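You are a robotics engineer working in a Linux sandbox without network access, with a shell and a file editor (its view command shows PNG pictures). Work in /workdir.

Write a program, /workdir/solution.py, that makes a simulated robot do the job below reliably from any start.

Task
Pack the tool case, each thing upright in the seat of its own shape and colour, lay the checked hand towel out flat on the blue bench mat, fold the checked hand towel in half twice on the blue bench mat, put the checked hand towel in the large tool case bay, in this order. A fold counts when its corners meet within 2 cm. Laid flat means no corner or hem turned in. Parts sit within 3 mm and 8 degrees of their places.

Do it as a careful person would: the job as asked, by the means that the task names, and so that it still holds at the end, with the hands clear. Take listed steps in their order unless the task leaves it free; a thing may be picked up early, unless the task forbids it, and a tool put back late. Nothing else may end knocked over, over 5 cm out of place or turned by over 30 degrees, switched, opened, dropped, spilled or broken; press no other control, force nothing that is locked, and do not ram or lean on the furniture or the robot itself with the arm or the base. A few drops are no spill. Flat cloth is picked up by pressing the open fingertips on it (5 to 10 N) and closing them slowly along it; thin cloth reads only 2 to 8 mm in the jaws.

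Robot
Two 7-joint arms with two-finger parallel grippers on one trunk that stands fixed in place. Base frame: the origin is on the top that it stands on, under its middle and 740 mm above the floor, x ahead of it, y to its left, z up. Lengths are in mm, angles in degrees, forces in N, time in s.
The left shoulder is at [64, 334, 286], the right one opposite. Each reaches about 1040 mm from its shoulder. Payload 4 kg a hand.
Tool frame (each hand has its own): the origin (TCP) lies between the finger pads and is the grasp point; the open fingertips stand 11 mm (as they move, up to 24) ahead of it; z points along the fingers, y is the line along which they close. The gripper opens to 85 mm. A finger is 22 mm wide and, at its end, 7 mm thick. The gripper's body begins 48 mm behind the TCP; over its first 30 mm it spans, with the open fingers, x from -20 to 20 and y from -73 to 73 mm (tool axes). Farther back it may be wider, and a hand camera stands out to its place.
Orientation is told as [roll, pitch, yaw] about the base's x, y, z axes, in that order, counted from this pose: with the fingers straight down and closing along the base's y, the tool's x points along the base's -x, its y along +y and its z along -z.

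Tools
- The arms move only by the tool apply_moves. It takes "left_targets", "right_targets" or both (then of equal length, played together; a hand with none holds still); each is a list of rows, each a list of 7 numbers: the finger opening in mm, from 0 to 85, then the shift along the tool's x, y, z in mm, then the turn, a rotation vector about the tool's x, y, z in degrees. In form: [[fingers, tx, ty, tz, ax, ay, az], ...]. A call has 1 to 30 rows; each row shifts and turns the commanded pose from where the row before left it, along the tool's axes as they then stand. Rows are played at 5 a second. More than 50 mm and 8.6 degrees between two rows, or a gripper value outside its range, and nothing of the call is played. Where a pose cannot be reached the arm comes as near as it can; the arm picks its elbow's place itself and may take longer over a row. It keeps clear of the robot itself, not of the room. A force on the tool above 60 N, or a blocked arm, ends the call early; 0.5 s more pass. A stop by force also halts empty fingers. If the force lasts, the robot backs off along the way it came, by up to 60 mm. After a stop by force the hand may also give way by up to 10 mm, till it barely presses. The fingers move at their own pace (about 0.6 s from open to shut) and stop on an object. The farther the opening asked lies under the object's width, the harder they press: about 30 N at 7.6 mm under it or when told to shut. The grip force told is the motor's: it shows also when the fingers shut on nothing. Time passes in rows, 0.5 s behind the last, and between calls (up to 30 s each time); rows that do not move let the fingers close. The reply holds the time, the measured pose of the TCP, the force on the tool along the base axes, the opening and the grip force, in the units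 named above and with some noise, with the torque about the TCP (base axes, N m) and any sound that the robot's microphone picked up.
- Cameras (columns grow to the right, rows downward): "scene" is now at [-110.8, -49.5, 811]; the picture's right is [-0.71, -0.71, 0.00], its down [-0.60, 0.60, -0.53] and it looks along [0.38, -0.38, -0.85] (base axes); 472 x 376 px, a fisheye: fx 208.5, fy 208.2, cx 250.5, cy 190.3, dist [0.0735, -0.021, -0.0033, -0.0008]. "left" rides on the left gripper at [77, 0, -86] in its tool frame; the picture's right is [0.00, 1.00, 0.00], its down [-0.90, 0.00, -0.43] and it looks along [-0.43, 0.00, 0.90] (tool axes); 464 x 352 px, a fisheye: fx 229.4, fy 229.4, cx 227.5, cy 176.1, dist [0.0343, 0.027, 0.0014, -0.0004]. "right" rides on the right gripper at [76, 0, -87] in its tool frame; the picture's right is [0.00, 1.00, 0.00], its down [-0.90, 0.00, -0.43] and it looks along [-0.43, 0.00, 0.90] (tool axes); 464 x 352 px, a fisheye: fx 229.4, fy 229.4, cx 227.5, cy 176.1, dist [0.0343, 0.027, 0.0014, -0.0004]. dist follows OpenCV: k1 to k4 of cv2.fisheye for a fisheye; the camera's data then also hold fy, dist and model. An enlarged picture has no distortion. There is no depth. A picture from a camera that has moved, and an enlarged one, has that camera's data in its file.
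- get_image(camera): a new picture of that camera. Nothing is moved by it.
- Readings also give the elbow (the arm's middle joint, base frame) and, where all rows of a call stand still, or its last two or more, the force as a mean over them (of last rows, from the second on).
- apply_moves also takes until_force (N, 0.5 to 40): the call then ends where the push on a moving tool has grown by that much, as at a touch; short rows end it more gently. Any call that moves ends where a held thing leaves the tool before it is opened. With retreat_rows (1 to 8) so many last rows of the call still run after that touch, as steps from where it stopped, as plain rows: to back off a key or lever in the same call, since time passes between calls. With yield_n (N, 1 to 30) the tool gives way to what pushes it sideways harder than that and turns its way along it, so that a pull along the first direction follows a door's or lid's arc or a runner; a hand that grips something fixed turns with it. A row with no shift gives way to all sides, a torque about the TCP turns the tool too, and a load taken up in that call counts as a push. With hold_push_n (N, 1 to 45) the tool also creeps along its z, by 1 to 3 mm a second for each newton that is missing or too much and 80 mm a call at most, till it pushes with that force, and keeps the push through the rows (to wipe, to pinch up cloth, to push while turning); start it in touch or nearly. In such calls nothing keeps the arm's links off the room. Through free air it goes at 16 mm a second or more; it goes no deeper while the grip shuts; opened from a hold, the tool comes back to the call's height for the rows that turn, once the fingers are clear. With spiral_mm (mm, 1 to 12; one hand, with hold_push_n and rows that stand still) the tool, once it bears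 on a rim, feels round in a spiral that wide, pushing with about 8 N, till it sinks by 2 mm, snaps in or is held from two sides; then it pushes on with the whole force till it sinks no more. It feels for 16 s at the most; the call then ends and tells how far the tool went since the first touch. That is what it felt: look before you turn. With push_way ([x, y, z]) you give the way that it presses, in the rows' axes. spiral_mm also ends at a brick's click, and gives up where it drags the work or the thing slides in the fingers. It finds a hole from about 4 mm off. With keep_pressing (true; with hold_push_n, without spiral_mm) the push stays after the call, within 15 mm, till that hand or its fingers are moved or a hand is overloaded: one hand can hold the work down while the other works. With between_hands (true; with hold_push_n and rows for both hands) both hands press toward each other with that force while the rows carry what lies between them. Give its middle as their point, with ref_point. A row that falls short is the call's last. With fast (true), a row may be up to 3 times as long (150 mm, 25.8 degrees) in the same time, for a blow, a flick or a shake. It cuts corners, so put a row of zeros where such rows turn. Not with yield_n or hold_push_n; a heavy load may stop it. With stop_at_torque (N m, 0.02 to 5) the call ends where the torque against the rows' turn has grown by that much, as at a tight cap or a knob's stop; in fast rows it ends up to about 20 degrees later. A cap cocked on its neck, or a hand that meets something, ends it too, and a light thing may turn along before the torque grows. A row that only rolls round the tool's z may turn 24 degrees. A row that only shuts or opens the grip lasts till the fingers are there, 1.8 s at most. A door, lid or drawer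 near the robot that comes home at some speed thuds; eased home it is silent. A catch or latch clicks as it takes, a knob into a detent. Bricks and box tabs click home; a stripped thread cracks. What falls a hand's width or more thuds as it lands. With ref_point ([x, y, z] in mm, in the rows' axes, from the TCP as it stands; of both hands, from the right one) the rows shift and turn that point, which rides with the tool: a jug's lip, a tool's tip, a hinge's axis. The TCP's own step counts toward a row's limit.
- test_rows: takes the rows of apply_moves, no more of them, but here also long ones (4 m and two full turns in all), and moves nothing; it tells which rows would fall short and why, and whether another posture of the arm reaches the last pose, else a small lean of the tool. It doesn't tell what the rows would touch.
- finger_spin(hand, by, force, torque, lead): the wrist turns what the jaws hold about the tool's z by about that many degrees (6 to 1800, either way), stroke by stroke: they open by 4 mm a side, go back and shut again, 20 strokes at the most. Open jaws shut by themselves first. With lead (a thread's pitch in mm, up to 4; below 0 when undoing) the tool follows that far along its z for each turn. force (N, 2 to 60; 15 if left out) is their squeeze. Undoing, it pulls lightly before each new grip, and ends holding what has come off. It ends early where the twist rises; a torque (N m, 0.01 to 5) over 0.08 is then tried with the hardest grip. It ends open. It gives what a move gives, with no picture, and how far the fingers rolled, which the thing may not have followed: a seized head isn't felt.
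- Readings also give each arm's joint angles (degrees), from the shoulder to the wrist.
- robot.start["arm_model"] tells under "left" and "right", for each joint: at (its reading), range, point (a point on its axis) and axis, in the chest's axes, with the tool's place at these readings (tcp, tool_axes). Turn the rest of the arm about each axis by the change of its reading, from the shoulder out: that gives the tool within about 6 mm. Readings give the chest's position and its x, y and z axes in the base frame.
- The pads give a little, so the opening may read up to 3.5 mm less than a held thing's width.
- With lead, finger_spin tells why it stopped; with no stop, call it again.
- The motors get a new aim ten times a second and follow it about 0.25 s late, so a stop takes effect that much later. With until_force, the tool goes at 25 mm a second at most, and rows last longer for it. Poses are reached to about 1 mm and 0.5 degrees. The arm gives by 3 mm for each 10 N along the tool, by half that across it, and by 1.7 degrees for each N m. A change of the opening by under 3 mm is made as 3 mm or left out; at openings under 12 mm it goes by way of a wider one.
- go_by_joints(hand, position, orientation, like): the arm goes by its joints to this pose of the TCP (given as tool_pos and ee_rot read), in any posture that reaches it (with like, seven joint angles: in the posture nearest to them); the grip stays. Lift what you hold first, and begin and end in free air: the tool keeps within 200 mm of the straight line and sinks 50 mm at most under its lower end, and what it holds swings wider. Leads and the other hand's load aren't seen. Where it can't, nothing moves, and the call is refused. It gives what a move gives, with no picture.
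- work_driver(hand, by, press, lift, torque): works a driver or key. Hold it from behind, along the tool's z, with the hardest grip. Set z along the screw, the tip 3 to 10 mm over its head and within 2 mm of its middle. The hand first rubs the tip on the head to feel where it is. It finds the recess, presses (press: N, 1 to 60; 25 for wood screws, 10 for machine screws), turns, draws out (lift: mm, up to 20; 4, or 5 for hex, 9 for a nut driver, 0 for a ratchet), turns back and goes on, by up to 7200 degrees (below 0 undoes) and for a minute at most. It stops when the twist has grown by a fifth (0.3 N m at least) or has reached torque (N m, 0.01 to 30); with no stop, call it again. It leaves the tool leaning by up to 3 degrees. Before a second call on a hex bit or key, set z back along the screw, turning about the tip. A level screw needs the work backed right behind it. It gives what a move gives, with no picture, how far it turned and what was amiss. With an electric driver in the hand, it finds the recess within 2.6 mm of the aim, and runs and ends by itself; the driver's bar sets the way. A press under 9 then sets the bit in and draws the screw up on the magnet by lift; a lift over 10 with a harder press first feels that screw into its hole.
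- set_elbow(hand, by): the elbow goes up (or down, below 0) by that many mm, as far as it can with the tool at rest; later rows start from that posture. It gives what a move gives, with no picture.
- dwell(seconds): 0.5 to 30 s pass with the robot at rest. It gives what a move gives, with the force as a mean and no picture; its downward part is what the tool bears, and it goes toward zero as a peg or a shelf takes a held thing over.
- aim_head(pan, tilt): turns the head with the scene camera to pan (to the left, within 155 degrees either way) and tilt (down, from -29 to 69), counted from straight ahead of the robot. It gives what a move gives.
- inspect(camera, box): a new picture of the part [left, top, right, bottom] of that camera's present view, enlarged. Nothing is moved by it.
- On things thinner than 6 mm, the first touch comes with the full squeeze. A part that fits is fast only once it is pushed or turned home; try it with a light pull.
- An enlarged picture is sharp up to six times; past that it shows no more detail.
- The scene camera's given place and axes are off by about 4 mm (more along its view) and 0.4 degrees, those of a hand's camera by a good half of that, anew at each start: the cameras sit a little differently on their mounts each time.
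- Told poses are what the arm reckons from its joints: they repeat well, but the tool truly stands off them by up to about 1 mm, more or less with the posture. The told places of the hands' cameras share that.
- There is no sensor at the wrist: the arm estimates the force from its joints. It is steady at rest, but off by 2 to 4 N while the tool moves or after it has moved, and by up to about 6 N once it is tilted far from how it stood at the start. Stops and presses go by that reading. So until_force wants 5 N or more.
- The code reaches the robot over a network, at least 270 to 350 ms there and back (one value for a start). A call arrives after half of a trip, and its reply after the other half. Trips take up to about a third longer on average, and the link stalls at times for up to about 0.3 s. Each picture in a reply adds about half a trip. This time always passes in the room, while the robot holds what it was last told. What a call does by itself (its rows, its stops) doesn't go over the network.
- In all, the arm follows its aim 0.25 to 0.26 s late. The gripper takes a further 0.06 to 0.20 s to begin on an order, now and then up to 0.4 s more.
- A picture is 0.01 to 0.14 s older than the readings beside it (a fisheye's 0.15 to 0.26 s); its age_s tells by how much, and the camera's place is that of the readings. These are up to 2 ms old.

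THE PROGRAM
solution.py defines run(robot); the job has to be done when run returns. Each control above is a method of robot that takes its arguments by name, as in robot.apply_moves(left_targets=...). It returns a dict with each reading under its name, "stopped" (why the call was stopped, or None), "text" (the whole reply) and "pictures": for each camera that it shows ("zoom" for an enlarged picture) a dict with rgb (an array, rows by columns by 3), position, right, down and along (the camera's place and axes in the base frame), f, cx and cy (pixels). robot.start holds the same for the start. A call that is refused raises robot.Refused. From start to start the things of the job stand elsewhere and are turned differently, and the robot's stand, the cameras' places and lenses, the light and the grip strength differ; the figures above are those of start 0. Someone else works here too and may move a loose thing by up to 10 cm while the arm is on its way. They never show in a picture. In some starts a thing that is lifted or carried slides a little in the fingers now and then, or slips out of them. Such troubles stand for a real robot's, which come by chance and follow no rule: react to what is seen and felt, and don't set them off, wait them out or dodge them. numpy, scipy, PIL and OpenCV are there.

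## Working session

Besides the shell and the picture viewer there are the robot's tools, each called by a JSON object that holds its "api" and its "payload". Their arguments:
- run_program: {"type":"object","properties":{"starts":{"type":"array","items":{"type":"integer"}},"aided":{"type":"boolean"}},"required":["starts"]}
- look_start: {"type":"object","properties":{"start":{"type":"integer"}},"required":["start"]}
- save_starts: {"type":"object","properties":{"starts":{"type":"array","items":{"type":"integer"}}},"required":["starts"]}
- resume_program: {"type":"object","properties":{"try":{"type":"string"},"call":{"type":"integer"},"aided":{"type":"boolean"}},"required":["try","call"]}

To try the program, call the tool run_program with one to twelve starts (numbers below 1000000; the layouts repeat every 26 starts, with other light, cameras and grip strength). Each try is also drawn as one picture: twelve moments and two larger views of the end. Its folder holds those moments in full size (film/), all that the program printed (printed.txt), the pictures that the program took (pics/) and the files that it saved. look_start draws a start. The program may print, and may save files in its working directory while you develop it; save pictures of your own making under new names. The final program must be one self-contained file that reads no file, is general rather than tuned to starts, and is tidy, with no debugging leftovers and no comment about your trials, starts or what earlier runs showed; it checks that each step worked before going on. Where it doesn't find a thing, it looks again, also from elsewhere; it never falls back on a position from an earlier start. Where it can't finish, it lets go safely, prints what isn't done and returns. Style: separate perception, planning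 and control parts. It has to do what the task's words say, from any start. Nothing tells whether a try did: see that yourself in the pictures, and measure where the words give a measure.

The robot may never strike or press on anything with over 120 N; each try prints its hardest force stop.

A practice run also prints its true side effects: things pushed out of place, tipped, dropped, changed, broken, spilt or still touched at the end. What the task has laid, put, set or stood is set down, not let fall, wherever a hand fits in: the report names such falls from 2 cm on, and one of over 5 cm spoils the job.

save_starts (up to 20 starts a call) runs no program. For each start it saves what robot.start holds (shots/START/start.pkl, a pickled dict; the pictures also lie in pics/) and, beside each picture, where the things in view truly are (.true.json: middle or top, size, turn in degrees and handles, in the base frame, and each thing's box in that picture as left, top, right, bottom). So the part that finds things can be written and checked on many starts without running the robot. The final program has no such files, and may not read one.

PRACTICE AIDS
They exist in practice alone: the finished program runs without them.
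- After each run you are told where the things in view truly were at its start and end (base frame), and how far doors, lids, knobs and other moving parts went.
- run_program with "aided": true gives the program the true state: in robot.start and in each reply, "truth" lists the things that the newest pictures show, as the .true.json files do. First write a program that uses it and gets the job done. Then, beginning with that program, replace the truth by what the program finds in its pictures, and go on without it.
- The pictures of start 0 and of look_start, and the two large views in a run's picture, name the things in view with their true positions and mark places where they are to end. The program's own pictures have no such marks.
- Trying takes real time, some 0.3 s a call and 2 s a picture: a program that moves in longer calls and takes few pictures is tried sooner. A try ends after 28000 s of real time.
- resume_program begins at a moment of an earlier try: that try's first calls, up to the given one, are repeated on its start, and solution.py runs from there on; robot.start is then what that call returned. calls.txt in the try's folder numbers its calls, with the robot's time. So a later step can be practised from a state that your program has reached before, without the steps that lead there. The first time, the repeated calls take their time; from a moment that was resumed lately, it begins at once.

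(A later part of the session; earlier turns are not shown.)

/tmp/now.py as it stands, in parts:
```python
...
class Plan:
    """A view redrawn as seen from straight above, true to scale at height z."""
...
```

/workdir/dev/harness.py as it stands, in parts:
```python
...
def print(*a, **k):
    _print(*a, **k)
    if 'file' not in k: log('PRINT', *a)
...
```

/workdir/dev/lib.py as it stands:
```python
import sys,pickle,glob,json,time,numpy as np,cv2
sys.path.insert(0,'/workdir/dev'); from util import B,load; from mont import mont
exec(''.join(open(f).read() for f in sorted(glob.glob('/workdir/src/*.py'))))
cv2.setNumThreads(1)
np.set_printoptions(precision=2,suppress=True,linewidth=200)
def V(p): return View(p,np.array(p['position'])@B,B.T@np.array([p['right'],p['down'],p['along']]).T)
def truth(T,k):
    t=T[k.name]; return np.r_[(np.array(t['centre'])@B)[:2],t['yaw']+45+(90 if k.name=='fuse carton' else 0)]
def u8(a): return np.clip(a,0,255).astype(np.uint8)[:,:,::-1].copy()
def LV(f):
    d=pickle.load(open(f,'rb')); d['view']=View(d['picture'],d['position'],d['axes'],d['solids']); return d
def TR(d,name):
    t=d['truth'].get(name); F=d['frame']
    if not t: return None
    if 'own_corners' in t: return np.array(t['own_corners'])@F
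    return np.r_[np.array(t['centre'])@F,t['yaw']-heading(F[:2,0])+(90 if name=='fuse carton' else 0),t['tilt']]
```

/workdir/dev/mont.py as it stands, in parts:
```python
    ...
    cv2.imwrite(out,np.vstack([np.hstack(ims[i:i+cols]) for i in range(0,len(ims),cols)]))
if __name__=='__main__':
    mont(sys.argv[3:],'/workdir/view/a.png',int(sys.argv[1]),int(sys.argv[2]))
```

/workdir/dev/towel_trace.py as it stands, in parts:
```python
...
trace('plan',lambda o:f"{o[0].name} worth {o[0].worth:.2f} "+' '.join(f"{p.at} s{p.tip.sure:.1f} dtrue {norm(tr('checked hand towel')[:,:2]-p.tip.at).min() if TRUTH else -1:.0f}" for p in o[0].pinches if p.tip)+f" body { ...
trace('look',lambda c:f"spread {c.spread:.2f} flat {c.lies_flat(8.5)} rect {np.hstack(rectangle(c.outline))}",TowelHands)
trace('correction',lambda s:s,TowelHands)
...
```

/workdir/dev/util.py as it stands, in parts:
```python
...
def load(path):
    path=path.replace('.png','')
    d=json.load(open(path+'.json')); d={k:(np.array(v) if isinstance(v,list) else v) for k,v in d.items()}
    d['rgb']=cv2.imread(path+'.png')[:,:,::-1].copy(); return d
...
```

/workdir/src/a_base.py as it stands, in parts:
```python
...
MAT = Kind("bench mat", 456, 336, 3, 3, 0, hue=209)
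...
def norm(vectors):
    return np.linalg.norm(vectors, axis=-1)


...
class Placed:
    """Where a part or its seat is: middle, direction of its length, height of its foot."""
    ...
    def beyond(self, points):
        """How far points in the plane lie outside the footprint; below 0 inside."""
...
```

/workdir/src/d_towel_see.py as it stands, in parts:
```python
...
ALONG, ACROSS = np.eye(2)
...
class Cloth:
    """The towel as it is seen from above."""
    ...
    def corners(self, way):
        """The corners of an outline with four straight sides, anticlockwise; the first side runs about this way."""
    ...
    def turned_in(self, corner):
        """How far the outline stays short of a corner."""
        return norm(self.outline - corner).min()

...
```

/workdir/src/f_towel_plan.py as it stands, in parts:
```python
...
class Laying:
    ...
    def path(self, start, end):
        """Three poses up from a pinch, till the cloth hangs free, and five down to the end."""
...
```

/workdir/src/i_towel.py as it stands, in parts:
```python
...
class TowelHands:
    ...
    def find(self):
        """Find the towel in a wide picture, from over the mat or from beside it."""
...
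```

{"api": "run_program", "payload": {"starts": [301,302,303,304,305,306,307,308,309,310,311,312]}}

```text
start 301: the program ran to its end; ended at 758 s after 412 calls; force stops 0; side effects: none; picture: runs/123_start301/film.png
truly, at the start (base frame, mm): solder reel middle [206.0, -446.0, 15.0], turned 4.0 degrees; signal finder middle [249.0, -516.0, 17.0], turned 45.0 degrees; flux tin middle [349.0, -559.0, 11.0], turned 72.0 degrees; aerial splitter middle [307.0, -617.0, 14.0], turned -62.0 degrees; fuse carton middle [358.0, -672.0, 12.0], turned 53.0 degrees; tape roll middle [423.0, -730.0, 10.0], turned -45.0 degrees; meter battery middle [507.0, -778.0, 9.0], turned 57.0 degrees; power adaptor middle [585.0, -815.0, 23.0], turned -62.0 degrees; checked hand towel middle [692.0, -292.0, 19.0], its own corners [[651.0, -366.0, 1.0], [577.0, -237.0, 2.0], [642.0, -231.0, 19.0], [774.0, -297.0, 4.0]], 25% lying open; blue bench mat top [332.0, -269.0, 3.0], turned -45.0 degrees; large tool case bay top [552.0, -530.0, 5.0], turned -45.0 degrees
truly, at the end (base frame, mm): solder reel middle [631.0, -738.0, 20.0], turned 65.0 degrees; signal finder middle [705.0, -576.0, 22.0], turned -45.0 degrees; flux tin middle [665.0, -705.0, 16.0], turned 72.0 degrees; aerial splitter middle [660.0, -615.0, 19.0], turned -45.0 degrees; fuse carton middle [758.0, -619.0, 17.0], turned 135.0 degrees; tape roll middle [706.0, -661.0, 15.0], turned -45.0 degrees; meter battery middle [625.0, -646.0, 14.0], turned 135.0 degrees; power adaptor middle [590.0, -684.0, 28.0], turned -44.0 degrees; checked hand towel middle [549.0, -527.0, 9.0], its own corners [[435.0, -542.0, 6.0], [437.0, -541.0, 8.0], [434.0, -536.0, 9.0], [438.0, -531.0,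 11.0]], 26% lying open; blue bench mat top [332.0, -269.0, 3.0], turned -45.0 degrees; large tool case bay top [552.0, -530.0, 5.0], turned -45.0 degrees; tool case middle [605.0, -583.0, 18.0], turned -45.0 degrees
The case is packed, and the folded towel lies in its bay.

start 302: the program ran to its end; ended at 5231 s after 2729 calls; force stops 0; side effects: none; picture: runs/123_start302/film.png
truly, at the start (base frame, mm): solder reel middle [177.0, -443.0, 15.0], turned 13.0 degrees; signal finder middle [231.0, -520.0, 17.0], turned 121.0 degrees; flux tin middle [329.0, -572.0, 11.0], turned -42.0 degrees; aerial splitter middle [368.0, -646.0, 14.0], turned 55.0 degrees; fuse carton middle [426.0, -657.0, 12.0], turned -43.0 degrees; tape roll middle [453.0, -726.0, 10.0], turned 31.0 degrees; meter battery middle [495.0, -807.0, 9.0], turned 150.0 degrees; power adaptor middle [557.0, -789.0, 23.0], turned 141.0 degrees; checked hand towel middle [710.0, -247.0, 25.0], its own corners [[720.0, -344.0, 1.0], [593.0, -245.0, 2.0], [668.0, -194.0, 42.0], [835.0, -270.0, 1.0]], 23% lying open; blue bench mat top [332.0, -269.0, 3.0], turned -45.0 degrees; large tool case bay top [552.0, -530.0, 5.0], turned -45.0 degrees
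truly, at the end (base frame, mm): checked hand towel middle [468.0, -144.0, 5.0], its own corners [[505.0, -382.0, 4.0], [671.0, -211.0, 4.0], [434.0, 86.0, 1.0], [249.0, -87.0, 4.0]], 92% lying open; blue bench mat top [332.0, -269.0, 3.0], turned -45.0 degrees; large tool case bay top [552.0, -530.0, 5.0], turned -45.0 degrees; tool case middle [605.0, -583.0, 18.0], turned -45.0 degrees
solder reel: it didn't go into its seat
towel, to be laid flat: the fingers hold too little cloth
towel, to be laid flat: the fingers hold too little cloth
towel, to be laid flat: it is not where it was
towel, to be laid flat: the fingers hold too little cloth
Not done: the towel is not laid flat; the towel is not smoothed; the towel is not folded once; the towel is not folded twice; the towel is not put in the bay.

start 303: the program ran to its end; ended at 1047 s after 550 calls; force stops 0; side effects: none; picture: runs/123_start303/film.png
truly, at the start (base frame, mm): solder reel middle [159.0, -451.0, 15.0], turned 137.0 degrees; signal finder middle [213.0, -491.0, 17.0], turned -139.0 degrees; flux tin middle [288.0, -569.0, 11.0], turned 16.0 degrees; aerial splitter middle [326.0, -650.0, 14.0], turned -45.0 degrees; fuse carton middle [386.0, -610.0, 12.0], turned -111.0 degrees; tape roll middle [469.0, -723.0, 10.0], turned -30.0 degrees; meter battery middle [494.0, -800.0, 9.0], turned -104.0 degrees; power adaptor middle [559.0, -858.0, 23.0], turned -26.0 degrees; checked hand towel middle [715.0, -250.0, 17.0], its own corners [[706.0, -314.0, 1.0], [596.0, -224.0, 1.0], [638.0, -197.0, 25.0], [821.0, -236.0, 2.0]], 27% lying open; blue bench mat top [332.0, -269.0, 3.0], turned -45.0 degrees; large tool case bay top [552.0, -530.0, 5.0], turned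 -45.0 degrees
truly, at the end (base frame, mm): solder reel middle [631.0, -738.0, 20.0], turned -118.0 degrees; signal finder middle [704.0, -576.0, 22.0], turned 135.0 degrees; flux tin middle [664.0, -705.0, 16.0], turned 16.0 degrees; aerial splitter middle [659.0, -614.0, 19.0], turned -45.0 degrees; fuse carton middle [756.0, -620.0, 17.0], turned -45.0 degrees; tape roll middle [704.0, -661.0, 15.0], turned -25.0 degrees; meter battery middle [623.0, -647.0, 14.0], turned -45.0 degrees; power adaptor middle [588.0, -684.0, 28.0], turned -45.0 degrees; checked hand towel middle [550.0, -529.0, 12.0], its own corners [[440.0, -542.0, 8.0], [446.0, -555.0, 6.0], [438.0, -537.0, 18.0], [438.0, -537.0, 7.0]], 23% lying open; blue bench mat top [332.0, -269.0, 3.0], turned -45.0 degrees; large tool case bay top [552.0, -530.0, 5.0], turned -45.0 degrees; tool case middle [605.0, -583.0, 18.0], turned -45.0 degrees
signal finder: a move was stopped: stopped in row 8 (right hand): the held thing left the tool; the commanded pose is now the measured one
The case is packed, and the folded towel lies in its bay.

start 304: the program ran to its end; ended at 821 s after 431 calls; force stops 0; side effects: none; picture: runs/123_start304/film.png
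truly, at the start (base frame, mm): solder reel middle [144.0, -467.0, 15.0], turned 69.0 degrees; signal finder middle [316.0, -567.0, 17.0], turned 70.0 degrees; flux tin middle [210.0, -493.0, 11.0], turned -139.0 degrees; aerial splitter middle [532.0, -749.0, 14.0], turned 147.0 degrees; fuse carton middle [382.0, -638.0, 12.0], turned 40.0 degrees; tape roll middle [435.0, -717.0, 10.0], turned -55.0 degrees; meter battery middle [493.0, -798.0, 9.0], turned -108.0 degrees; power adaptor middle [592.0, -820.0, 23.0], turned 50.0 degrees; checked hand towel middle [649.0, -187.0, 21.0], its own corners [[639.0, -249.0, 1.0], [526.0, -161.0, 2.0], [628.0, -120.0, 40.0], [738.0, -275.0, 3.0]], 25% lying open; blue bench mat top [332.0, -269.0, 3.0], turned -45.0 degrees; large tool case bay top [552.0, -530.0, 5.0], turned -45.0 degrees
truly, at the end (base frame, mm): solder reel middle [630.0, -739.0, 20.0], turned -21.0 degrees; signal finder middle [705.0, -575.0, 22.0], turned 135.0 degrees; flux tin middle [664.0, -704.0, 16.0], turned -4.0 degrees; aerial splitter middle [660.0, -614.0, 19.0], turned 135.0 degrees; fuse carton middle [758.0, -619.0, 17.0], turned -44.0 degrees; tape roll middle [704.0, -659.0, 15.0], turned -55.0 degrees; meter battery middle [624.0, -645.0, 14.0], turned -45.0 degrees; power adaptor middle [589.0, -683.0, 28.0], turned 135.0 degrees; checked hand towel middle [546.0, -526.0, 12.0], its own corners [[437.0, -543.0, 7.0], [438.0, -543.0, 9.0], [434.0, -537.0, 14.0], [439.0, -544.0, 17.0]], 24% lying open; blue bench mat top [332.0, -269.0, 3.0], turned -45.0 degrees; large tool case bay top [552.0, -530.0, 5.0], turned -45.0 degrees; tool case middle [605.0, -583.0, 18.0], turned -45.0 degrees
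fuse carton: it didn't go into its seat
The case is packed, and the folded towel lies in its bay.

start 305: the program ran to its end; ended at 1434 s after 752 calls; force stops 0; side effects: none; picture: runs/123_start305/film.png
truly, at the start (base frame, mm): solder reel middle [173.0, -479.0, 15.0], turned 142.0 degrees; signal finder middle [229.0, -514.0, 17.0], turned 47.0 degrees; flux tin middle [323.0, -554.0, 11.0], turned 145.0 degrees; aerial splitter middle [338.0, -642.0, 14.0], turned 43.0 degrees; fuse carton middle [378.0, -684.0, 12.0], turned 119.0 degrees; tape roll middle [440.0, -751.0, 10.0], turned 142.0 degrees; meter battery middle [530.0, -774.0, 9.0], turned 96.0 degrees; power adaptor middle [565.0, -856.0, 23.0], turned -152.0 degrees; checked hand towel middle [706.0, -243.0, 21.0], its own corners [[712.0, -314.0, 1.0], [575.0, -259.0, 2.0], [649.0, -197.0, 23.0], [806.0, -188.0, 1.0]], 25% lying open; blue bench mat top [332.0, -269.0, 3.0], turned -45.0 degrees; large tool case bay top [552.0, -530.0, 5.0], turned -45.0 degrees; tool case middle [605.0, -583.0, 18.0], turned -45.0 degrees; lamp starter middle [-7.0, -78.0, 17.0], turned -45.0 degrees
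truly, at the end (base frame, mm): solder reel middle [630.0, -738.0, 20.0], turned -143.0 degrees; signal finder middle [706.0, -576.0, 22.0], turned -45.0 degrees; flux tin middle [664.0, -706.0, 16.0], turned 145.0 degrees; aerial splitter middle [659.0, -614.0, 19.0], turned -45.0 degrees; fuse carton middle [758.0, -619.0, 17.0], turned 135.0 degrees; tape roll middle [705.0, -661.0, 15.0], turned 142.0 degrees; meter battery middle [625.0, -647.0, 14.0], turned 135.0 degrees; power adaptor middle [590.0, -684.0, 28.0], turned 135.0 degrees; checked hand towel middle [548.0, -524.0, 12.0], its own corners [[439.0, -538.0, 13.0], [442.0, -544.0, 15.0], [437.0, -537.0, 6.0], [440.0, -535.0, 8.0]], 23% lying open; blue bench mat top [332.0, -269.0, 3.0], turned -45.0 degrees; large tool case bay top [552.0, -530.0, 5.0], turned -45.0 degrees; tool case middle [605.0, -583.0, 18.0], turned -45.0 degrees
towel, to be laid flat: the fingers hold too little cloth
towel, to be put in the bay: the fingers hold too little cloth
towel, to be laid flat: the fingers hold too little cloth
The case is packed, and the folded towel lies in its bay.

start 306: the program ran to its end; ended at 4843 s after 2340 calls; force stops 1, the hardest at 60 N; side effects: none; picture: runs/123_start306/film.png
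truly, at the start (base frame, mm): solder reel middle [242.0, -517.0, 15.0], turned 61.0 degrees; signal finder middle [181.0, -440.0, 17.0], turned 74.0 degrees; flux tin middle [304.0, -573.0, 11.0], turned -116.0 degrees; aerial splitter middle [365.0, -598.0, 14.0], turned -131.0 degrees; fuse carton middle [432.0, -664.0, 12.0], turned 125.0 degrees; tape roll middle [467.0, -737.0, 10.0], turned -60.0 degrees; meter battery middle [521.0, -777.0, 9.0], turned 37.0 degrees; power adaptor middle [575.0, -831.0, 23.0], turned 59.0 degrees; checked hand towel middle [663.0, -221.0, 17.0], its own corners [[668.0, -278.0, 1.0], [542.0, -229.0, 1.0], [585.0, -169.0, 6.0], [771.0, -147.0, -11.0]], 29% lying open; blue bench mat top [332.0, -269.0, 3.0], turned -45.0 degrees; large tool case bay top [552.0, -530.0, 5.0], turned -45.0 degrees
truly, at the end (base frame, mm): solder reel middle [631.0, -738.0, 20.0], turned 31.0 degrees; signal finder middle [705.0, -576.0, 22.0], turned -45.0 degrees; flux tin middle [664.0, -705.0, 16.0], turned -117.0 degrees; aerial splitter middle [659.0, -615.0, 19.0], turned -45.0 degrees; fuse carton middle [757.0, -619.0, 17.0], turned 135.0 degrees; tape roll middle [705.0, -661.0, 15.0], turned -59.0 degrees; meter battery middle [625.0, -647.0, 14.0], turned -45.0 degrees; power adaptor middle [589.0, -684.0, 28.0], turned 135.0 degrees; checked hand towel middle [553.0, -528.0, 10.0], its own corners [[443.0, -544.0, 7.0], [444.0, -545.0, 14.0], [440.0, -543.0, 17.0], [457.0, -542.0, 29.0]], 24% lying open; blue bench mat top [332.0, -269.0, 3.0], turned -45.0 degrees; large tool case bay top [552.0, -530.0, 5.0], turned -45.0 degrees; tool case middle [605.0, -583.0, 18.0], turned -45.0 degrees
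towel, to be laid flat: the fingers hold too little cloth
towel, to be laid flat: the fingers hold too little cloth
towel, to be laid flat: a move was stopped: stopped in row 4 (right hand): the held thing left the tool; the commanded pose is now the measured one
The case is packed, and the folded towel lies in its bay.

start 307: the program ran to its end; ended at 2501 s after 1338 calls; force stops 0; side effects: none; picture: runs/123_start307/film.png
truly, at the start (base frame, mm): solder reel middle [195.0, -539.0, 15.0], turned 109.0 degrees; signal finder middle [165.0, -433.0, 17.0], turned -172.0 degrees; flux tin middle [310.0, -557.0, 11.0], turned -43.0 degrees; aerial splitter middle [254.0, -506.0, 14.0], turned 16.0 degrees; fuse carton middle [359.0, -654.0, 12.0], turned 69.0 degrees; tape roll middle [480.0, -743.0, 10.0], turned -41.0 degrees; meter battery middle [570.0, -773.0, 9.0], turned 134.0 degrees; power adaptor middle [550.0, -850.0, 23.0], turned -30.0 degrees; checked hand towel middle [712.0, -272.0, 23.0], its own corners [[687.0, -334.0, 2.0], [583.0, -238.0, 2.0], [693.0, -216.0, 24.0], [830.0, -296.0, 1.0]], 22% lying open; blue bench mat top [332.0, -269.0, 3.0], turned -45.0 degrees; large tool case bay top [552.0, -530.0, 5.0], turned -45.0 degrees; tool case middle [605.0, -583.0, 18.0], turned -45.0 degrees; lamp starter middle [-7.0, -78.0, 17.0], turned -45.0 degrees
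truly, at the end (base frame, mm): solder reel middle [632.0, -742.0, 20.0], turned 74.0 degrees; signal finder middle [706.0, -576.0, 22.0], turned -44.0 degrees; flux tin middle [667.0, -706.0, 16.0], turned -56.0 degrees; aerial splitter middle [660.0, -615.0, 19.0], turned -45.0 degrees; fuse carton middle [325.0, -444.0, 15.0], turned 36.0 degrees; tape roll middle [706.0, -663.0, 15.0], turned -82.0 degrees; meter battery middle [626.0, -648.0, 14.0], turned 135.0 degrees; power adaptor middle [591.0, -686.0, 28.0], turned -45.0 degrees; checked hand towel middle [545.0, -536.0, 11.0], its own corners [[434.0, -554.0, 6.0], [444.0, -570.0, 6.0], [435.0, -550.0, 15.0], [434.0, -547.0, 11.0]], 24% lying open; blue bench mat top [332.0, -269.0, 3.0], turned -45.0 degrees; large tool case bay top [553.0, -533.0, 5.0], turned -45.0 degrees; tool case middle [606.0, -585.0, 18.0], turned -45.0 degrees
signal finder: it didn't go into its seat
tape roll: the fingers did not close on it as they should
flux tin: the fingers did not close on it as they should
towel, to be folded once: the fingers hold too little cloth
towel, to be folded once: the fingers hold too little cloth
towel, to be folded once: the fingers hold too little cloth
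Not done: the fuse carton is not packed.

start 308: the program ran to its end; ended at 1822 s after 903 calls; force stops 0; side effects: none; picture: runs/123_start308/film.png
truly, at the start (base frame, mm): solder reel middle [160.0, -375.0, 15.0], turned 119.0 degrees; signal finder middle [281.0, -532.0, 17.0], turned 45.0 degrees; flux tin middle [209.0, -469.0, 11.0], turned -24.0 degrees; aerial splitter middle [549.0, -761.0, 14.0], turned 53.0 degrees; fuse carton middle [368.0, -621.0, 12.0], turned -62.0 degrees; tape roll middle [466.0, -725.0, 10.0], turned -82.0 degrees; meter battery middle [503.0, -805.0, 9.0], turned 134.0 degrees; power adaptor middle [574.0, -825.0, 23.0], turned 52.0 degrees; checked hand towel middle [654.0, -186.0, 19.0], its own corners [[652.0, -258.0, 1.0], [518.0, -201.0, 2.0], [593.0, -143.0, 18.0], [767.0, -150.0, 1.0]], 28% lying open; blue bench mat top [332.0, -269.0, 3.0], turned -45.0 degrees; large tool case bay top [552.0, -530.0, 5.0], turned -45.0 degrees; tool case middle [605.0, -583.0, 18.0], turned -45.0 degrees
truly, at the end (base frame, mm): solder reel middle [628.0, -738.0, 20.0], turned 179.0 degrees; signal finder middle [703.0, -575.0, 22.0], turned -45.0 degrees; flux tin middle [661.0, -705.0, 16.0], turned 67.0 degrees; aerial splitter middle [658.0, -614.0, 19.0], turned 135.0 degrees; fuse carton middle [755.0, -620.0, 17.0], turned -45.0 degrees; tape roll middle [702.0, -661.0, 15.0], turned -81.0 degrees; meter battery middle [622.0, -646.0, 14.0], turned 135.0 degrees; power adaptor middle [586.0, -683.0, 28.0], turned 135.0 degrees; checked hand towel middle [547.0, -524.0, 10.0], its own corners [[433.0, -543.0, 6.0], [458.0, -540.0, 11.0], [435.0, -534.0, 18.0], [441.0, -530.0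, 20.0]], 26% lying open; blue bench mat top [332.0, -269.0, 3.0], turned -45.0 degrees; large tool case bay top [550.0, -529.0, 5.0], turned -45.0 degrees; tool case middle [603.0, -583.0, 18.0], turned -45.0 degrees
towel, to be laid flat: the fingers hold too little cloth
towel, to be laid flat: a move was stopped: stopped in row 3 (left hand): the held thing left the tool; the commanded pose is now the measured one
towel, to be laid flat: the fingers hold too little cloth
The case is packed, and the folded towel lies in its bay.

start 309: the program ran to its end; ended at 737 s after 404 calls; force stops 0; side effects: none; picture: runs/123_start309/film.png
truly, at the start (base frame, mm): solder reel middle [173.0, -417.0, 15.0], turned -93.0 degrees; signal finder middle [244.0, -508.0, 17.0], turned 17.0 degrees; flux tin middle [375.0, -582.0, 11.0], turned -139.0 degrees; aerial splitter middle [306.0, -613.0, 14.0], turned -160.0 degrees; fuse carton middle [439.0, -711.0, 12.0], turned 113.0 degrees; tape roll middle [470.0, -785.0, 10.0], turned 112.0 degrees; meter battery middle [538.0, -748.0, 9.0], turned 92.0 degrees; power adaptor middle [568.0, -824.0, 23.0], turned -154.0 degrees; checked hand towel middle [713.0, -187.0, 24.0], its own corners [[728.0, -272.0, 1.0], [586.0, -213.0, 2.0], [663.0, -126.0, 23.0], [730.0, -200.0, 45.0]], 23% lying open; blue bench mat top [332.0, -269.0, 3.0], turned -45.0 degrees; large tool case bay top [552.0, -530.0, 5.0], turned -45.0 degrees
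truly, at the end (base frame, mm): solder reel middle [630.0, -740.0, 20.0], turned -47.0 degrees; signal finder middle [705.0, -575.0, 22.0], turned -45.0 degrees; flux tin middle [665.0, -705.0, 16.0], turned 176.0 degrees; aerial splitter middle [659.0, -614.0, 19.0], turned 135.0 degrees; fuse carton middle [758.0, -619.0, 17.0], turned 135.0 degrees; tape roll middle [705.0, -661.0, 15.0], turned 112.0 degrees; meter battery middle [624.0, -646.0, 14.0], turned 135.0 degrees; power adaptor middle [589.0, -684.0, 28.0], turned 135.0 degrees; checked hand towel middle [550.0, -527.0, 9.0], its own corners [[435.0, -544.0, 6.0], [440.0, -544.0, 8.0], [437.0, -537.0, 8.0], [442.0, -534.0, 17.0]], 26% lying open; blue bench mat top [332.0, -269.0, 3.0], turned -45.0 degrees; large tool case bay top [552.0, -530.0, 5.0], turned -45.0 degrees; tool case middle [605.0, -583.0, 18.0], turned -45.0 degrees
towel, to be laid flat: the fingers hold too little cloth
The case is packed, and the folded towel lies in its bay.

start 310: the program ran to its end; ended at 1196 s after 609 calls; force stops 0; side effects: none; picture: runs/123_start310/film.png
truly, at the start (base frame, mm): solder reel middle [168.0, -433.0, 15.0], turned 125.0 degrees; signal finder middle [229.0, -505.0, 17.0], turned 48.0 degrees; flux tin middle [384.0, -625.0, 11.0], turned 109.0 degrees; aerial splitter middle [281.0, -562.0, 14.0], turned -155.0 degrees; fuse carton middle [414.0, -677.0, 12.0], turned -45.0 degrees; tape roll middle [470.0, -718.0, 10.0], turned -25.0 degrees; meter battery middle [509.0, -791.0, 9.0], turned 55.0 degrees; power adaptor middle [565.0, -816.0, 23.0], turned 48.0 degrees; checked hand towel middle [687.0, -207.0, 21.0], its own corners [[694.0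, -305.0, 1.0], [556.0, -215.0, 2.0], [624.0, -142.0, 8.0], [807.0, -172.0, 25.0]], 28% lying open; blue bench mat top [332.0, -269.0, 3.0], turned -45.0 degrees; large tool case bay top [552.0, -530.0, 5.0], turned -45.0 degrees
truly, at the end (base frame, mm): solder reel middle [631.0, -738.0, 20.0], turned 20.0 degrees; signal finder middle [705.0, -576.0, 22.0], turned -45.0 degrees; flux tin middle [664.0, -705.0, 16.0], turned 109.0 degrees; aerial splitter middle [659.0, -614.0, 19.0], turned 135.0 degrees; fuse carton middle [757.0, -620.0, 17.0], turned -45.0 degrees; tape roll middle [705.0, -661.0, 15.0], turned -25.0 degrees; meter battery middle [624.0, -646.0, 14.0], turned 135.0 degrees; power adaptor middle [588.0, -685.0, 28.0], turned 135.0 degrees; checked hand towel middle [545.0, -531.0, 10.0], its own corners [[433.0, -546.0, 18.0], [442.0, -539.0, 20.0], [429.0, -553.0, 6.0], [435.0, -552.0, 8.0]], 26% lying open; blue bench mat top [332.0, -269.0, 3.0], turned -45.0 degrees; large tool case bay top [552.0, -530.0, 5.0], turned -45.0 degrees; tool case middle [605.0, -583.0, 18.0], turned -45.0 degrees
towel, to be laid flat: the fingers hold too little cloth
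towel, to be laid flat: the fingers hold too little cloth
towel, to be laid flat: the fingers hold too little cloth
The case is packed, and the folded towel lies in its bay.

start 311: the program ran to its end; ended at 1303 s after 708 calls; force stops 0; side effects: none; picture: runs/123_start311/film.png
truly, at the start (base frame, mm): solder reel middle [220.0, -488.0, 15.0], turned -132.0 degrees; signal finder middle [256.0, -559.0, 17.0], turned 31.0 degrees; flux tin middle [337.0, -610.0, 11.0], turned 31.0 degrees; aerial splitter middle [138.0, -438.0, 14.0], turned 156.0 degrees; fuse carton middle [375.0, -679.0, 12.0], turned -178.0 degrees; tape roll middle [500.0, -723.0, 10.0], turned -36.0 degrees; meter battery middle [526.0, -784.0, 9.0], turned 32.0 degrees; power adaptor middle [582.0, -840.0, 23.0], turned -173.0 degrees; checked hand towel middle [665.0, -214.0, 18.0], its own corners [[652.0, -283.0, 1.0], [538.0, -198.0, 2.0], [654.0, -143.0, 4.0], [761.0, -262.0, 1.0]], 30% lying open; blue bench mat top [332.0, -269.0, 3.0], turned -45.0 degrees; large tool case bay top [552.0, -530.0, 5.0], turned -45.0 degrees
truly, at the end (base frame, mm): solder reel middle [631.0, -739.0, 20.0], turned 154.0 degrees; signal finder middle [705.0, -577.0, 22.0], turned -45.0 degrees; flux tin middle [665.0, -706.0, 16.0], turned 32.0 degrees; aerial splitter middle [658.0, -614.0, 19.0], turned -45.0 degrees; fuse carton middle [757.0, -620.0, 17.0], turned 136.0 degrees; tape roll middle [705.0, -661.0, 15.0], turned -66.0 degrees; meter battery middle [624.0, -647.0, 14.0], turned -45.0 degrees; power adaptor middle [589.0, -685.0, 28.0], turned 135.0 degrees; checked hand towel middle [546.0, -533.0, 10.0], its own corners [[432.0, -536.0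, 12.0], [439.0, -541.0, 15.0], [433.0, -549.0, 6.0], [436.0, -547.0, 9.0]], 26% lying open; blue bench mat top [332.0, -269.0, 3.0], turned -45.0 degrees; large tool case bay top [552.0, -530.0, 5.0], turned -45.0 degrees; tool case middle [605.0, -583.0, 18.0], turned -45.0 degrees
solder reel: it didn't go into its seat
solder reel: it didn't go into its seat
solder reel: it didn't go into its seat
signal finder: a move was stopped: stopped in row 4 (right hand): the held thing left the tool; the commanded pose is now the measured one
power adaptor: a move was stopped: stopped in row 3 (right hand): the held thing left the tool; the commanded pose is now the measured one
The case is packed, and the folded towel lies in its bay.

start 312: the program ran to its end; ended at 754 s after 438 calls; force stops 0; side effects: none; picture: runs/123_start312/film.png
truly, at the start (base frame, mm): solder reel middle [179.0, -442.0, 15.0], turned -141.0 degrees; signal finder middle [254.0, -512.0, 17.0], turned 32.0 degrees; flux tin middle [318.0, -644.0, 11.0], turned -67.0 degrees; aerial splitter middle [394.0, -606.0, 14.0], turned -60.0 degrees; fuse carton middle [450.0, -668.0, 12.0], turned -24.0 degrees; tape roll middle [467.0, -747.0, 10.0], turned -41.0 degrees; meter battery middle [501.0, -810.0, 9.0], turned -27.0 degrees; power adaptor middle [587.0, -825.0, 23.0], turned 40.0 degrees; checked hand towel middle [729.0, -229.0, 20.0], its own corners [[720.0, -305.0, 1.0], [607.0, -207.0, 2.0], [681.0, -145.0, 23.0], [842.0, -226.0, 1.0]], 26% lying open; blue bench mat top [332.0, -269.0, 3.0], turned -45.0 degrees; large tool case bay top [552.0, -530.0, 5.0], turned -45.0 degrees
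truly, at the end (base frame, mm): solder reel middle [630.0, -740.0, 20.0], turned -50.0 degrees; signal finder middle [705.0, -575.0, 22.0], turned -45.0 degrees; flux tin middle [665.0, -705.0, 16.0], turned -67.0 degrees; aerial splitter middle [659.0, -615.0, 19.0], turned -45.0 degrees; fuse carton middle [757.0, -619.0, 17.0], turned -45.0 degrees; tape roll middle [706.0, -660.0, 15.0], turned -41.0 degrees; meter battery middle [624.0, -646.0, 14.0], turned -45.0 degrees; power adaptor middle [588.0, -684.0, 28.0], turned -45.0 degrees; checked hand towel middle [546.0, -527.0, 9.0], its own corners [[432.0, -544.0, 6.0], [434.0, -544.0, 8.0], [431.0, -540.0, 10.0], [437.0, -536.0, 11.0]], 27% lying open; blue bench mat top [332.0, -269.0, 3.0], turned -45.0 degrees; large tool case bay top [552.0, -530.0, 5.0], turned -45.0 degrees; tool case middle [605.0, -583.0, 18.0], turned -45.0 degrees
meter battery: the fingers did not close on it as they should
towel, to be laid flat: the fingers hold too little cloth
The case is packed, and the folded towel lies in its bay.
```

```bash
cd /workdir && for s in 301 302 306 307; do d=runs/123_start$s; ls $d | tr '\n' ' '; ls $d/pics | wc -l; ls -l --time-style=full-iso $d/pics | sed -n '2p;$p' | awk '{print $7,$9}'; ls -l --time-style=full-iso $d/calls.txt | awk '{print $7}'; done; sed -n '300,330p' runs/123_start302/calls.txt | cut -c1-200; cat runs/123_start302/pics/$(ls runs/123_start302/pics | tail -2 | head -1) | head -c 900
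```

```text
calls.txt film film.png pics printed.txt solution.py 140
00:00:00.000000000 000_left.json
00:00:00.000000000 464_zoom.png
00:00:00.000000000
calls.txt film film.png pics printed.txt solution.py 728
00:00:00.000000000 000_left.json
00:00:00.000000000 992_zoom.png
00:00:00.000000000
calls.txt film film.png pics printed.txt solution.py 620
00:00:00.000000000 000_left.json
00:00:00.000000000 992_zoom.png
00:00:00.000000000
calls.txt film film.png pics printed.txt solution.py 408
00:00:00.000000000 000_left.json
00:00:00.000000000 999_zoom.png
00:00:00.000000000
300 485.8 s apply_moves
301 486.2 s test_rows
302 488.4 s apply_moves
303 489.7 s dwell
304 490.0 s inspect
305 490.6 s test_rows
306 493.1 s apply_moves
307 495.7 s apply_moves
308 498.5 s go_by_joints
309 499.8 s dwell
310 500.1 s get_image
311 501.5 s dwell
312 501.8 s inspect
313 503.3 s dwell
314 503.6 s inspect
315 505.1 s apply_moves
316 507.0 s apply_moves
317 514.1 s apply_moves
318 517.5 s apply_moves
319 518.8 s dwell
320 520.5 s apply_moves
321 523.8 s apply_moves
322 525.8 s apply_moves
323 527.6 s apply_moves
324 530.3 s apply_moves
325 531.5 s set_elbow
326 531.8 s test_rows
327 534.8 s apply_moves
328 536.2 s dwell
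329 536.5 s inspect
330 537.0 s test_rows
{"position": [716.8, -239.2, 199.7], "right": [-0.6365, -0.7713, 0.0044], "down": [-0.6952, 0.5761, 0.43], "along": [-0.3342, 0.2706, -0.9029], "f": 577.4, "cx": 286.4, "cy": 377.3, "age_s": 0.178}
```

```bash
cd /workdir && cat dev/mont.py dev/util.py | head -40; ls runs/123_start302/pics | grep png | sed 's/_.*//' | sort -n | tr '\n' ' ' | cut -c1-600; cat > dev/ul.py <<'EOF'
from lib import *
import os
from PIL import Image
mat=Placed(MAT,np.array([425.,44.5]))
def pics(run):
    o=[]
    for f in glob.glob(f'/workdir/runs/{run}/pics/*_zoom.json'):
        j=json.load(open(f)); o.append((int(os.path.basename(f).split('_')[0]),f,j))
    return sorted(o,key=lambda x:x[0])
def view(f,j):
    return V(dict(j,rgb=np.array(Image.open(f[:-4]+'png').convert('RGB'))))
def looks(run,lo=0,hi=1e9):
    for n,f,j in pics(run):
        if lo<=n<=hi and j['position'][2]>400: yield n,view(f,j)
if __name__=='__main__':
    run,lo,hi,cols,size=sys.argv[1],*map(int,sys.argv[2:6]); ims=[]
    for n,v in looks(run,lo,hi):
        p=Plan(v,(470,110),(760,600),8,760/size); im=u8(p.rgb*p.seen[...,None])[::-1].copy()
        c=Cloth.find(v,(470,110),760,mat); s=''
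        if c is not None and c.spread>.8:
            q=c.corners(ALONG); s=f"{c.spread:.2f}"; print(n,s,norm(np.roll(q,-1,0)-q).round().astype(int).tolist(),[round(c.turned_in(x)) for x in q],q[0].round().astype(int).tolist(),round(mat.beyond(c.outline).max()))
        cv2.putText(im,f'{n} {s}',(2,14),0,.5,(255,255,0),1); ims.append(im)
    while len(ims)%cols: ims.append(ims[0]*0)
    cv2.imwrite('/workdir/view/a.png',np.vstack([np.hstack(ims[i:i+cols]) for i in range(0,len(ims),cols)]))
EOF
cd dev; python3 ul.py 123_start302 300 1700 10 190
```

```text
import sys,cv2,numpy as np
def mont(files,out,cols=3,size=600):
    ims=[]
    for f in files:
        im=cv2.imread(f) if isinstance(f,str) else f
        s=size/max(im.shape[:2]); im=cv2.resize(im,None,fx=s,fy=s,interpolation=cv2.INTER_AREA if s<1 else cv2.INTER_CUBIC)
        if isinstance(f,str): cv2.putText(im,f.split('/')[-1][:-4],(4,16),0,0.55,(0,255,255),1,cv2.LINE_AA)
        ims.append(im)
    H=max(i.shape[0] for i in ims); W=max(i.shape[1] for i in ims)
    ims=[cv2.copyMakeBorder(i,0,H-i.shape[0],0,W-i.shape[1],0) for i in ims]
    cols=min(cols,len(ims))
    while len(ims)%cols: ims.append(np.zeros_like(ims[0]))
    cv2.imwrite(out,np.vstack([np.hstack(ims[i:i+cols]) for i in range(0,len(ims),cols)]))
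if __name__=='__main__':
    mont(sys.argv[3:],'/workdir/view/a.png',int(sys.argv[1]),int(sys.argv[2]))
import json, cv2, numpy as np, pickle, glob
S=np.sqrt(.5)
B=np.array([[S,S,0],[-S,S,0],[0,0,1]])   # columns u,v,z in base
def load(path):
    path=path.replace('.png','')
    d=json.load(open(path+'.json')); d={k:(np.array(v) if isinstance(v,list) else v) for k,v in d.items()}
    d['rgb']=cv2.imread(path+'.png')[:,:,::-1].copy(); return d
def project(p,P):
    d=np.asarray(P,float)-p['position']
    x,y,z=d@p['right'],d@p['down'],d@p['along']
    if p.get('model')=='fisheye':
        r=np.hypot(x,y)+1e-9; t=np.arctan2(r,z); k=p['dist']
        td=t*(1+k[0]*t**2+k[1]*t**4+k[2]*t**6+k[3]*t**8)
        return np.stack([p['cx']+p['f']*td*x/r,p['cy']+p['fy']*td*y/r],-1)
    z=np.where(z>1e-3,z,1e-3)
    return np.stack([p['cx']+p['f']*x/z,p['cy']+p['f']*y/z],-1)
def ortho(p,u0,u1,v0,v1,z,res=1.0):
    U,V=np.meshgrid(np.arange(u0,u1,res),np.arange(v1,v0,-res))
    P=np.stack([U,V,np.full_like(U,z,dtype=float)],-1)@B.T
    q=project(p,P).astype(np.float32)
    return cv2.remap(p['rgb'],q[...,0],q[...,1],cv2.INTER_CUBIC)
def grid(im,u0,u1,v0,v1,res,step):
    im=im.copy()
    for u in np.arange(np.ceil(u0/step)*step,u1,step):
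        x=int(round((u-u0)/res)); im[::3,min(x,im.shape[1]-1)]=(0,255,255); cv2.putText(im,str(int(u)),(x+2,12),0,.4,(0,255,0),1)
000 000 000 002 010 013 018 023 027 033 038 043 048 053 058 068 080 086 096 108 113 120 129 134 143 153 158 166 175 179 186 222 228 234 238 242 248 253 258 265 273 278 287 294 299 305 313 317 321 325 329 335 349 355 357 359 375 381 383 394 400 402 417 422 424 440 445 447 463 468 470 486 499 503 508 512 514 529 534 553 570 576 578 593 598 600 615 621 623 638 651 655 665 670 675 679 681 695 701 726 742 748 750 765 773 775 791 796 798 813 818 820 835 847 851 861 865 870 875 877 891 896 921 938 946 949 963 969 971 985 990 992 1008 1014 1016 1031 1036 1052 1057 1059 1073 1079 1081 1097 1102 1104 11
463 0.97 [374, 269, 392, 270] [6, 3, 6, 7] [237, -76] -17
486 0.95 [394, 271, 372, 258] [12, 7, 8, 1] [234, 83] 141
499 1.00 [390, 276, 389, 273] [8, 2, 7, 1] [230, -72] -10
503 1.00 [387, 276, 389, 273] [7, 2, 7, 2] [233, -70] -10
508 1.00 [390, 276, 389, 273] [8, 2, 7, 0] [230, -72] -10
615 0.87 [368, 224, 377, 277] [3, 5, 7, 16] [223, -73] -22
638 0.94 [399, 269, 376, 250] [6, 7, 12, 4] [223, 110] 150
651 0.99 [393, 272, 388, 270] [2, 4, 7, 0] [231, -71] -11
655 0.99 [393, 272, 386, 270] [2, 5, 8, 1] [233, -70] -11
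665 0.98 [392, 271, 388, 267] [2, 8, 8, 2] [233, -71] -13
670 0.98 [390, 270, 387, 266] [1, 5, 8, 1] [234, -69] -13
675 0.98 [393, 271, 387, 267] [2, 7, 8, 1] [233, -71] -14
813 0.97 [380, 266, 395, 272] [9, 1, 6, 11] [243, -80] -17
835 0.94 [396, 260, 382, 260] [6, 5, 18, 7] [246, 85] 147
847 1.00 [389, 274, 391, 272] [5, 3, 6, 6] [229, -73] -13
851 0.99 [389, 275, 389, 270] [5, 4, 5, 7] [231, -72] -11
861 0.99 [390, 273, 393, 270] [6, 5, 7, 5] [229, -73] -14
865 0.99 [388, 273, 391, 270] [5, 4, 6, 7] [231, -72] -14
870 0.99 [390, 273, 393, 270] [6, 5, 7, 5] [229, -73] -14
963 0.92 [399, 275, 359, 252] [21, 9, 11, 1] [239, 86] 141
985 0.81 [400, 242, 357, 214] [22, 10, 2, 2] [245, 101] 151
1097 0.90 [354, 281, 389, 235] [1, 17, 11, 10] [265, -63] -22
1119 0.93 [395, 265, 375, 254] [9, 19, 10, 3] [206, 101] 141
1141 0.97 [381, 271, 395, 261] [4, 15, 3, 9] [244, -75] -20
1163 0.94 [394, 268, 384, 253] [8, 17, 14, 10] [216, 104] 147
1208 0.92 [365, 274, 397, 245] [7, 13, 7, 15] [250, -77] -25
1229 0.93 [391, 265, 388, 248] [4, 17, 11, 6] [211, 107] 145
1344 0.82 [383, 222, 363, 242] [3, 10, 12, 12] [231, -43] -24
1366 0.93 [398, 272, 364, 250] [8, 6, 13, 0] [242, 109] 147
1378 0.99 [392, 275, 388, 269] [12, 2, 11, 2] [228, -70] -10
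1382 0.99 [389, 275, 388, 268] [9, 3, 11, 4] [231, -68] -10
1394 0.99 [388, 275, 389, 269] [19, 3, 11, 2] [231, -70] -10
1399 0.99 [389, 275, 389, 269] [19, 3, 10, 2] [231, -70] -10
1421 0.96 [394, 271, 382, 256] [14, 3, 10, 1] [242, 92] 146
1433 1.00 [391, 274, 390, 271] [12, 2, 8, 2] [229, -73] -13
1437 0.99 [389, 274, 389, 271] [11, 1, 9, 2] [231, -73] -13
1453 0.98 [389, 272, 391, 268] [20, 3, 9, 1] [232, -73] -14
1458 0.98 [389, 272, 391, 268] [20, 4, 9, 1] [232, -73] -14
1480 0.96 [396, 272, 382, 258] [15, 4, 8, 2] [232, 91] 141
1492 1.00 [393, 276, 389, 271] [14, 3, 7, 1] [227, -74] -10
1496 1.00 [392, 276, 389, 270] [11, 3, 8, 3] [228, -72] -10
1507 1.00 [389, 276, 391, 271] [19, 3, 7, 2] [231, -74] -10
1512 1.00 [389, 276, 391, 271] [20, 3, 8, 2] [231, -74] -10
1534 0.96 [397, 274, 377, 256] [15, 6, 8, 1] [232, 87] 139
1548 1.00 [391, 277, 390, 271] [14, 3, 6, 3] [227, -74] -10
1552 1.00 [391, 276, 388, 271] [12, 3, 7, 2] [228, -72] -8
1568 0.99 [392, 274, 390, 268] [19, 3, 6, 2] [229, -74] -13
1573 0.99 [393, 274, 390, 268] [19, 4, 6, 2] [229, -74] -11
1595 0.96 [397, 274, 378, 257] [15, 6, 8, 2] [230, 90] 141
1607 1.00 [391, 277, 391, 272] [14, 3, 7, 3] [228, -74] -10
1611 1.00 [389, 275, 390, 271] [11, 3, 7, 4] [230, -72] -10
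1628 0.99 [390, 274, 391, 271] [20, 4, 7, 3] [229, -74] -11
1633 0.99 [390, 274, 391, 270] [19, 4, 7, 3] [229, -74] -11
1655 0.96 [398, 273, 378, 258] [15, 7, 7, 1] [231, 88] 139
1667 1.00 [391, 276, 390, 273] [14, 3, 6, 3] [227, -76] -10
1671 1.00 [390, 277, 390, 271] [11, 4, 7, 3] [229, -74] -10
1687 0.99 [391, 274, 391, 267] [19, 6, 6, 3] [230, -73] -14
1692 0.99 [391, 274, 390, 267] [19, 6, 6, 3] [229, -73] -14
```

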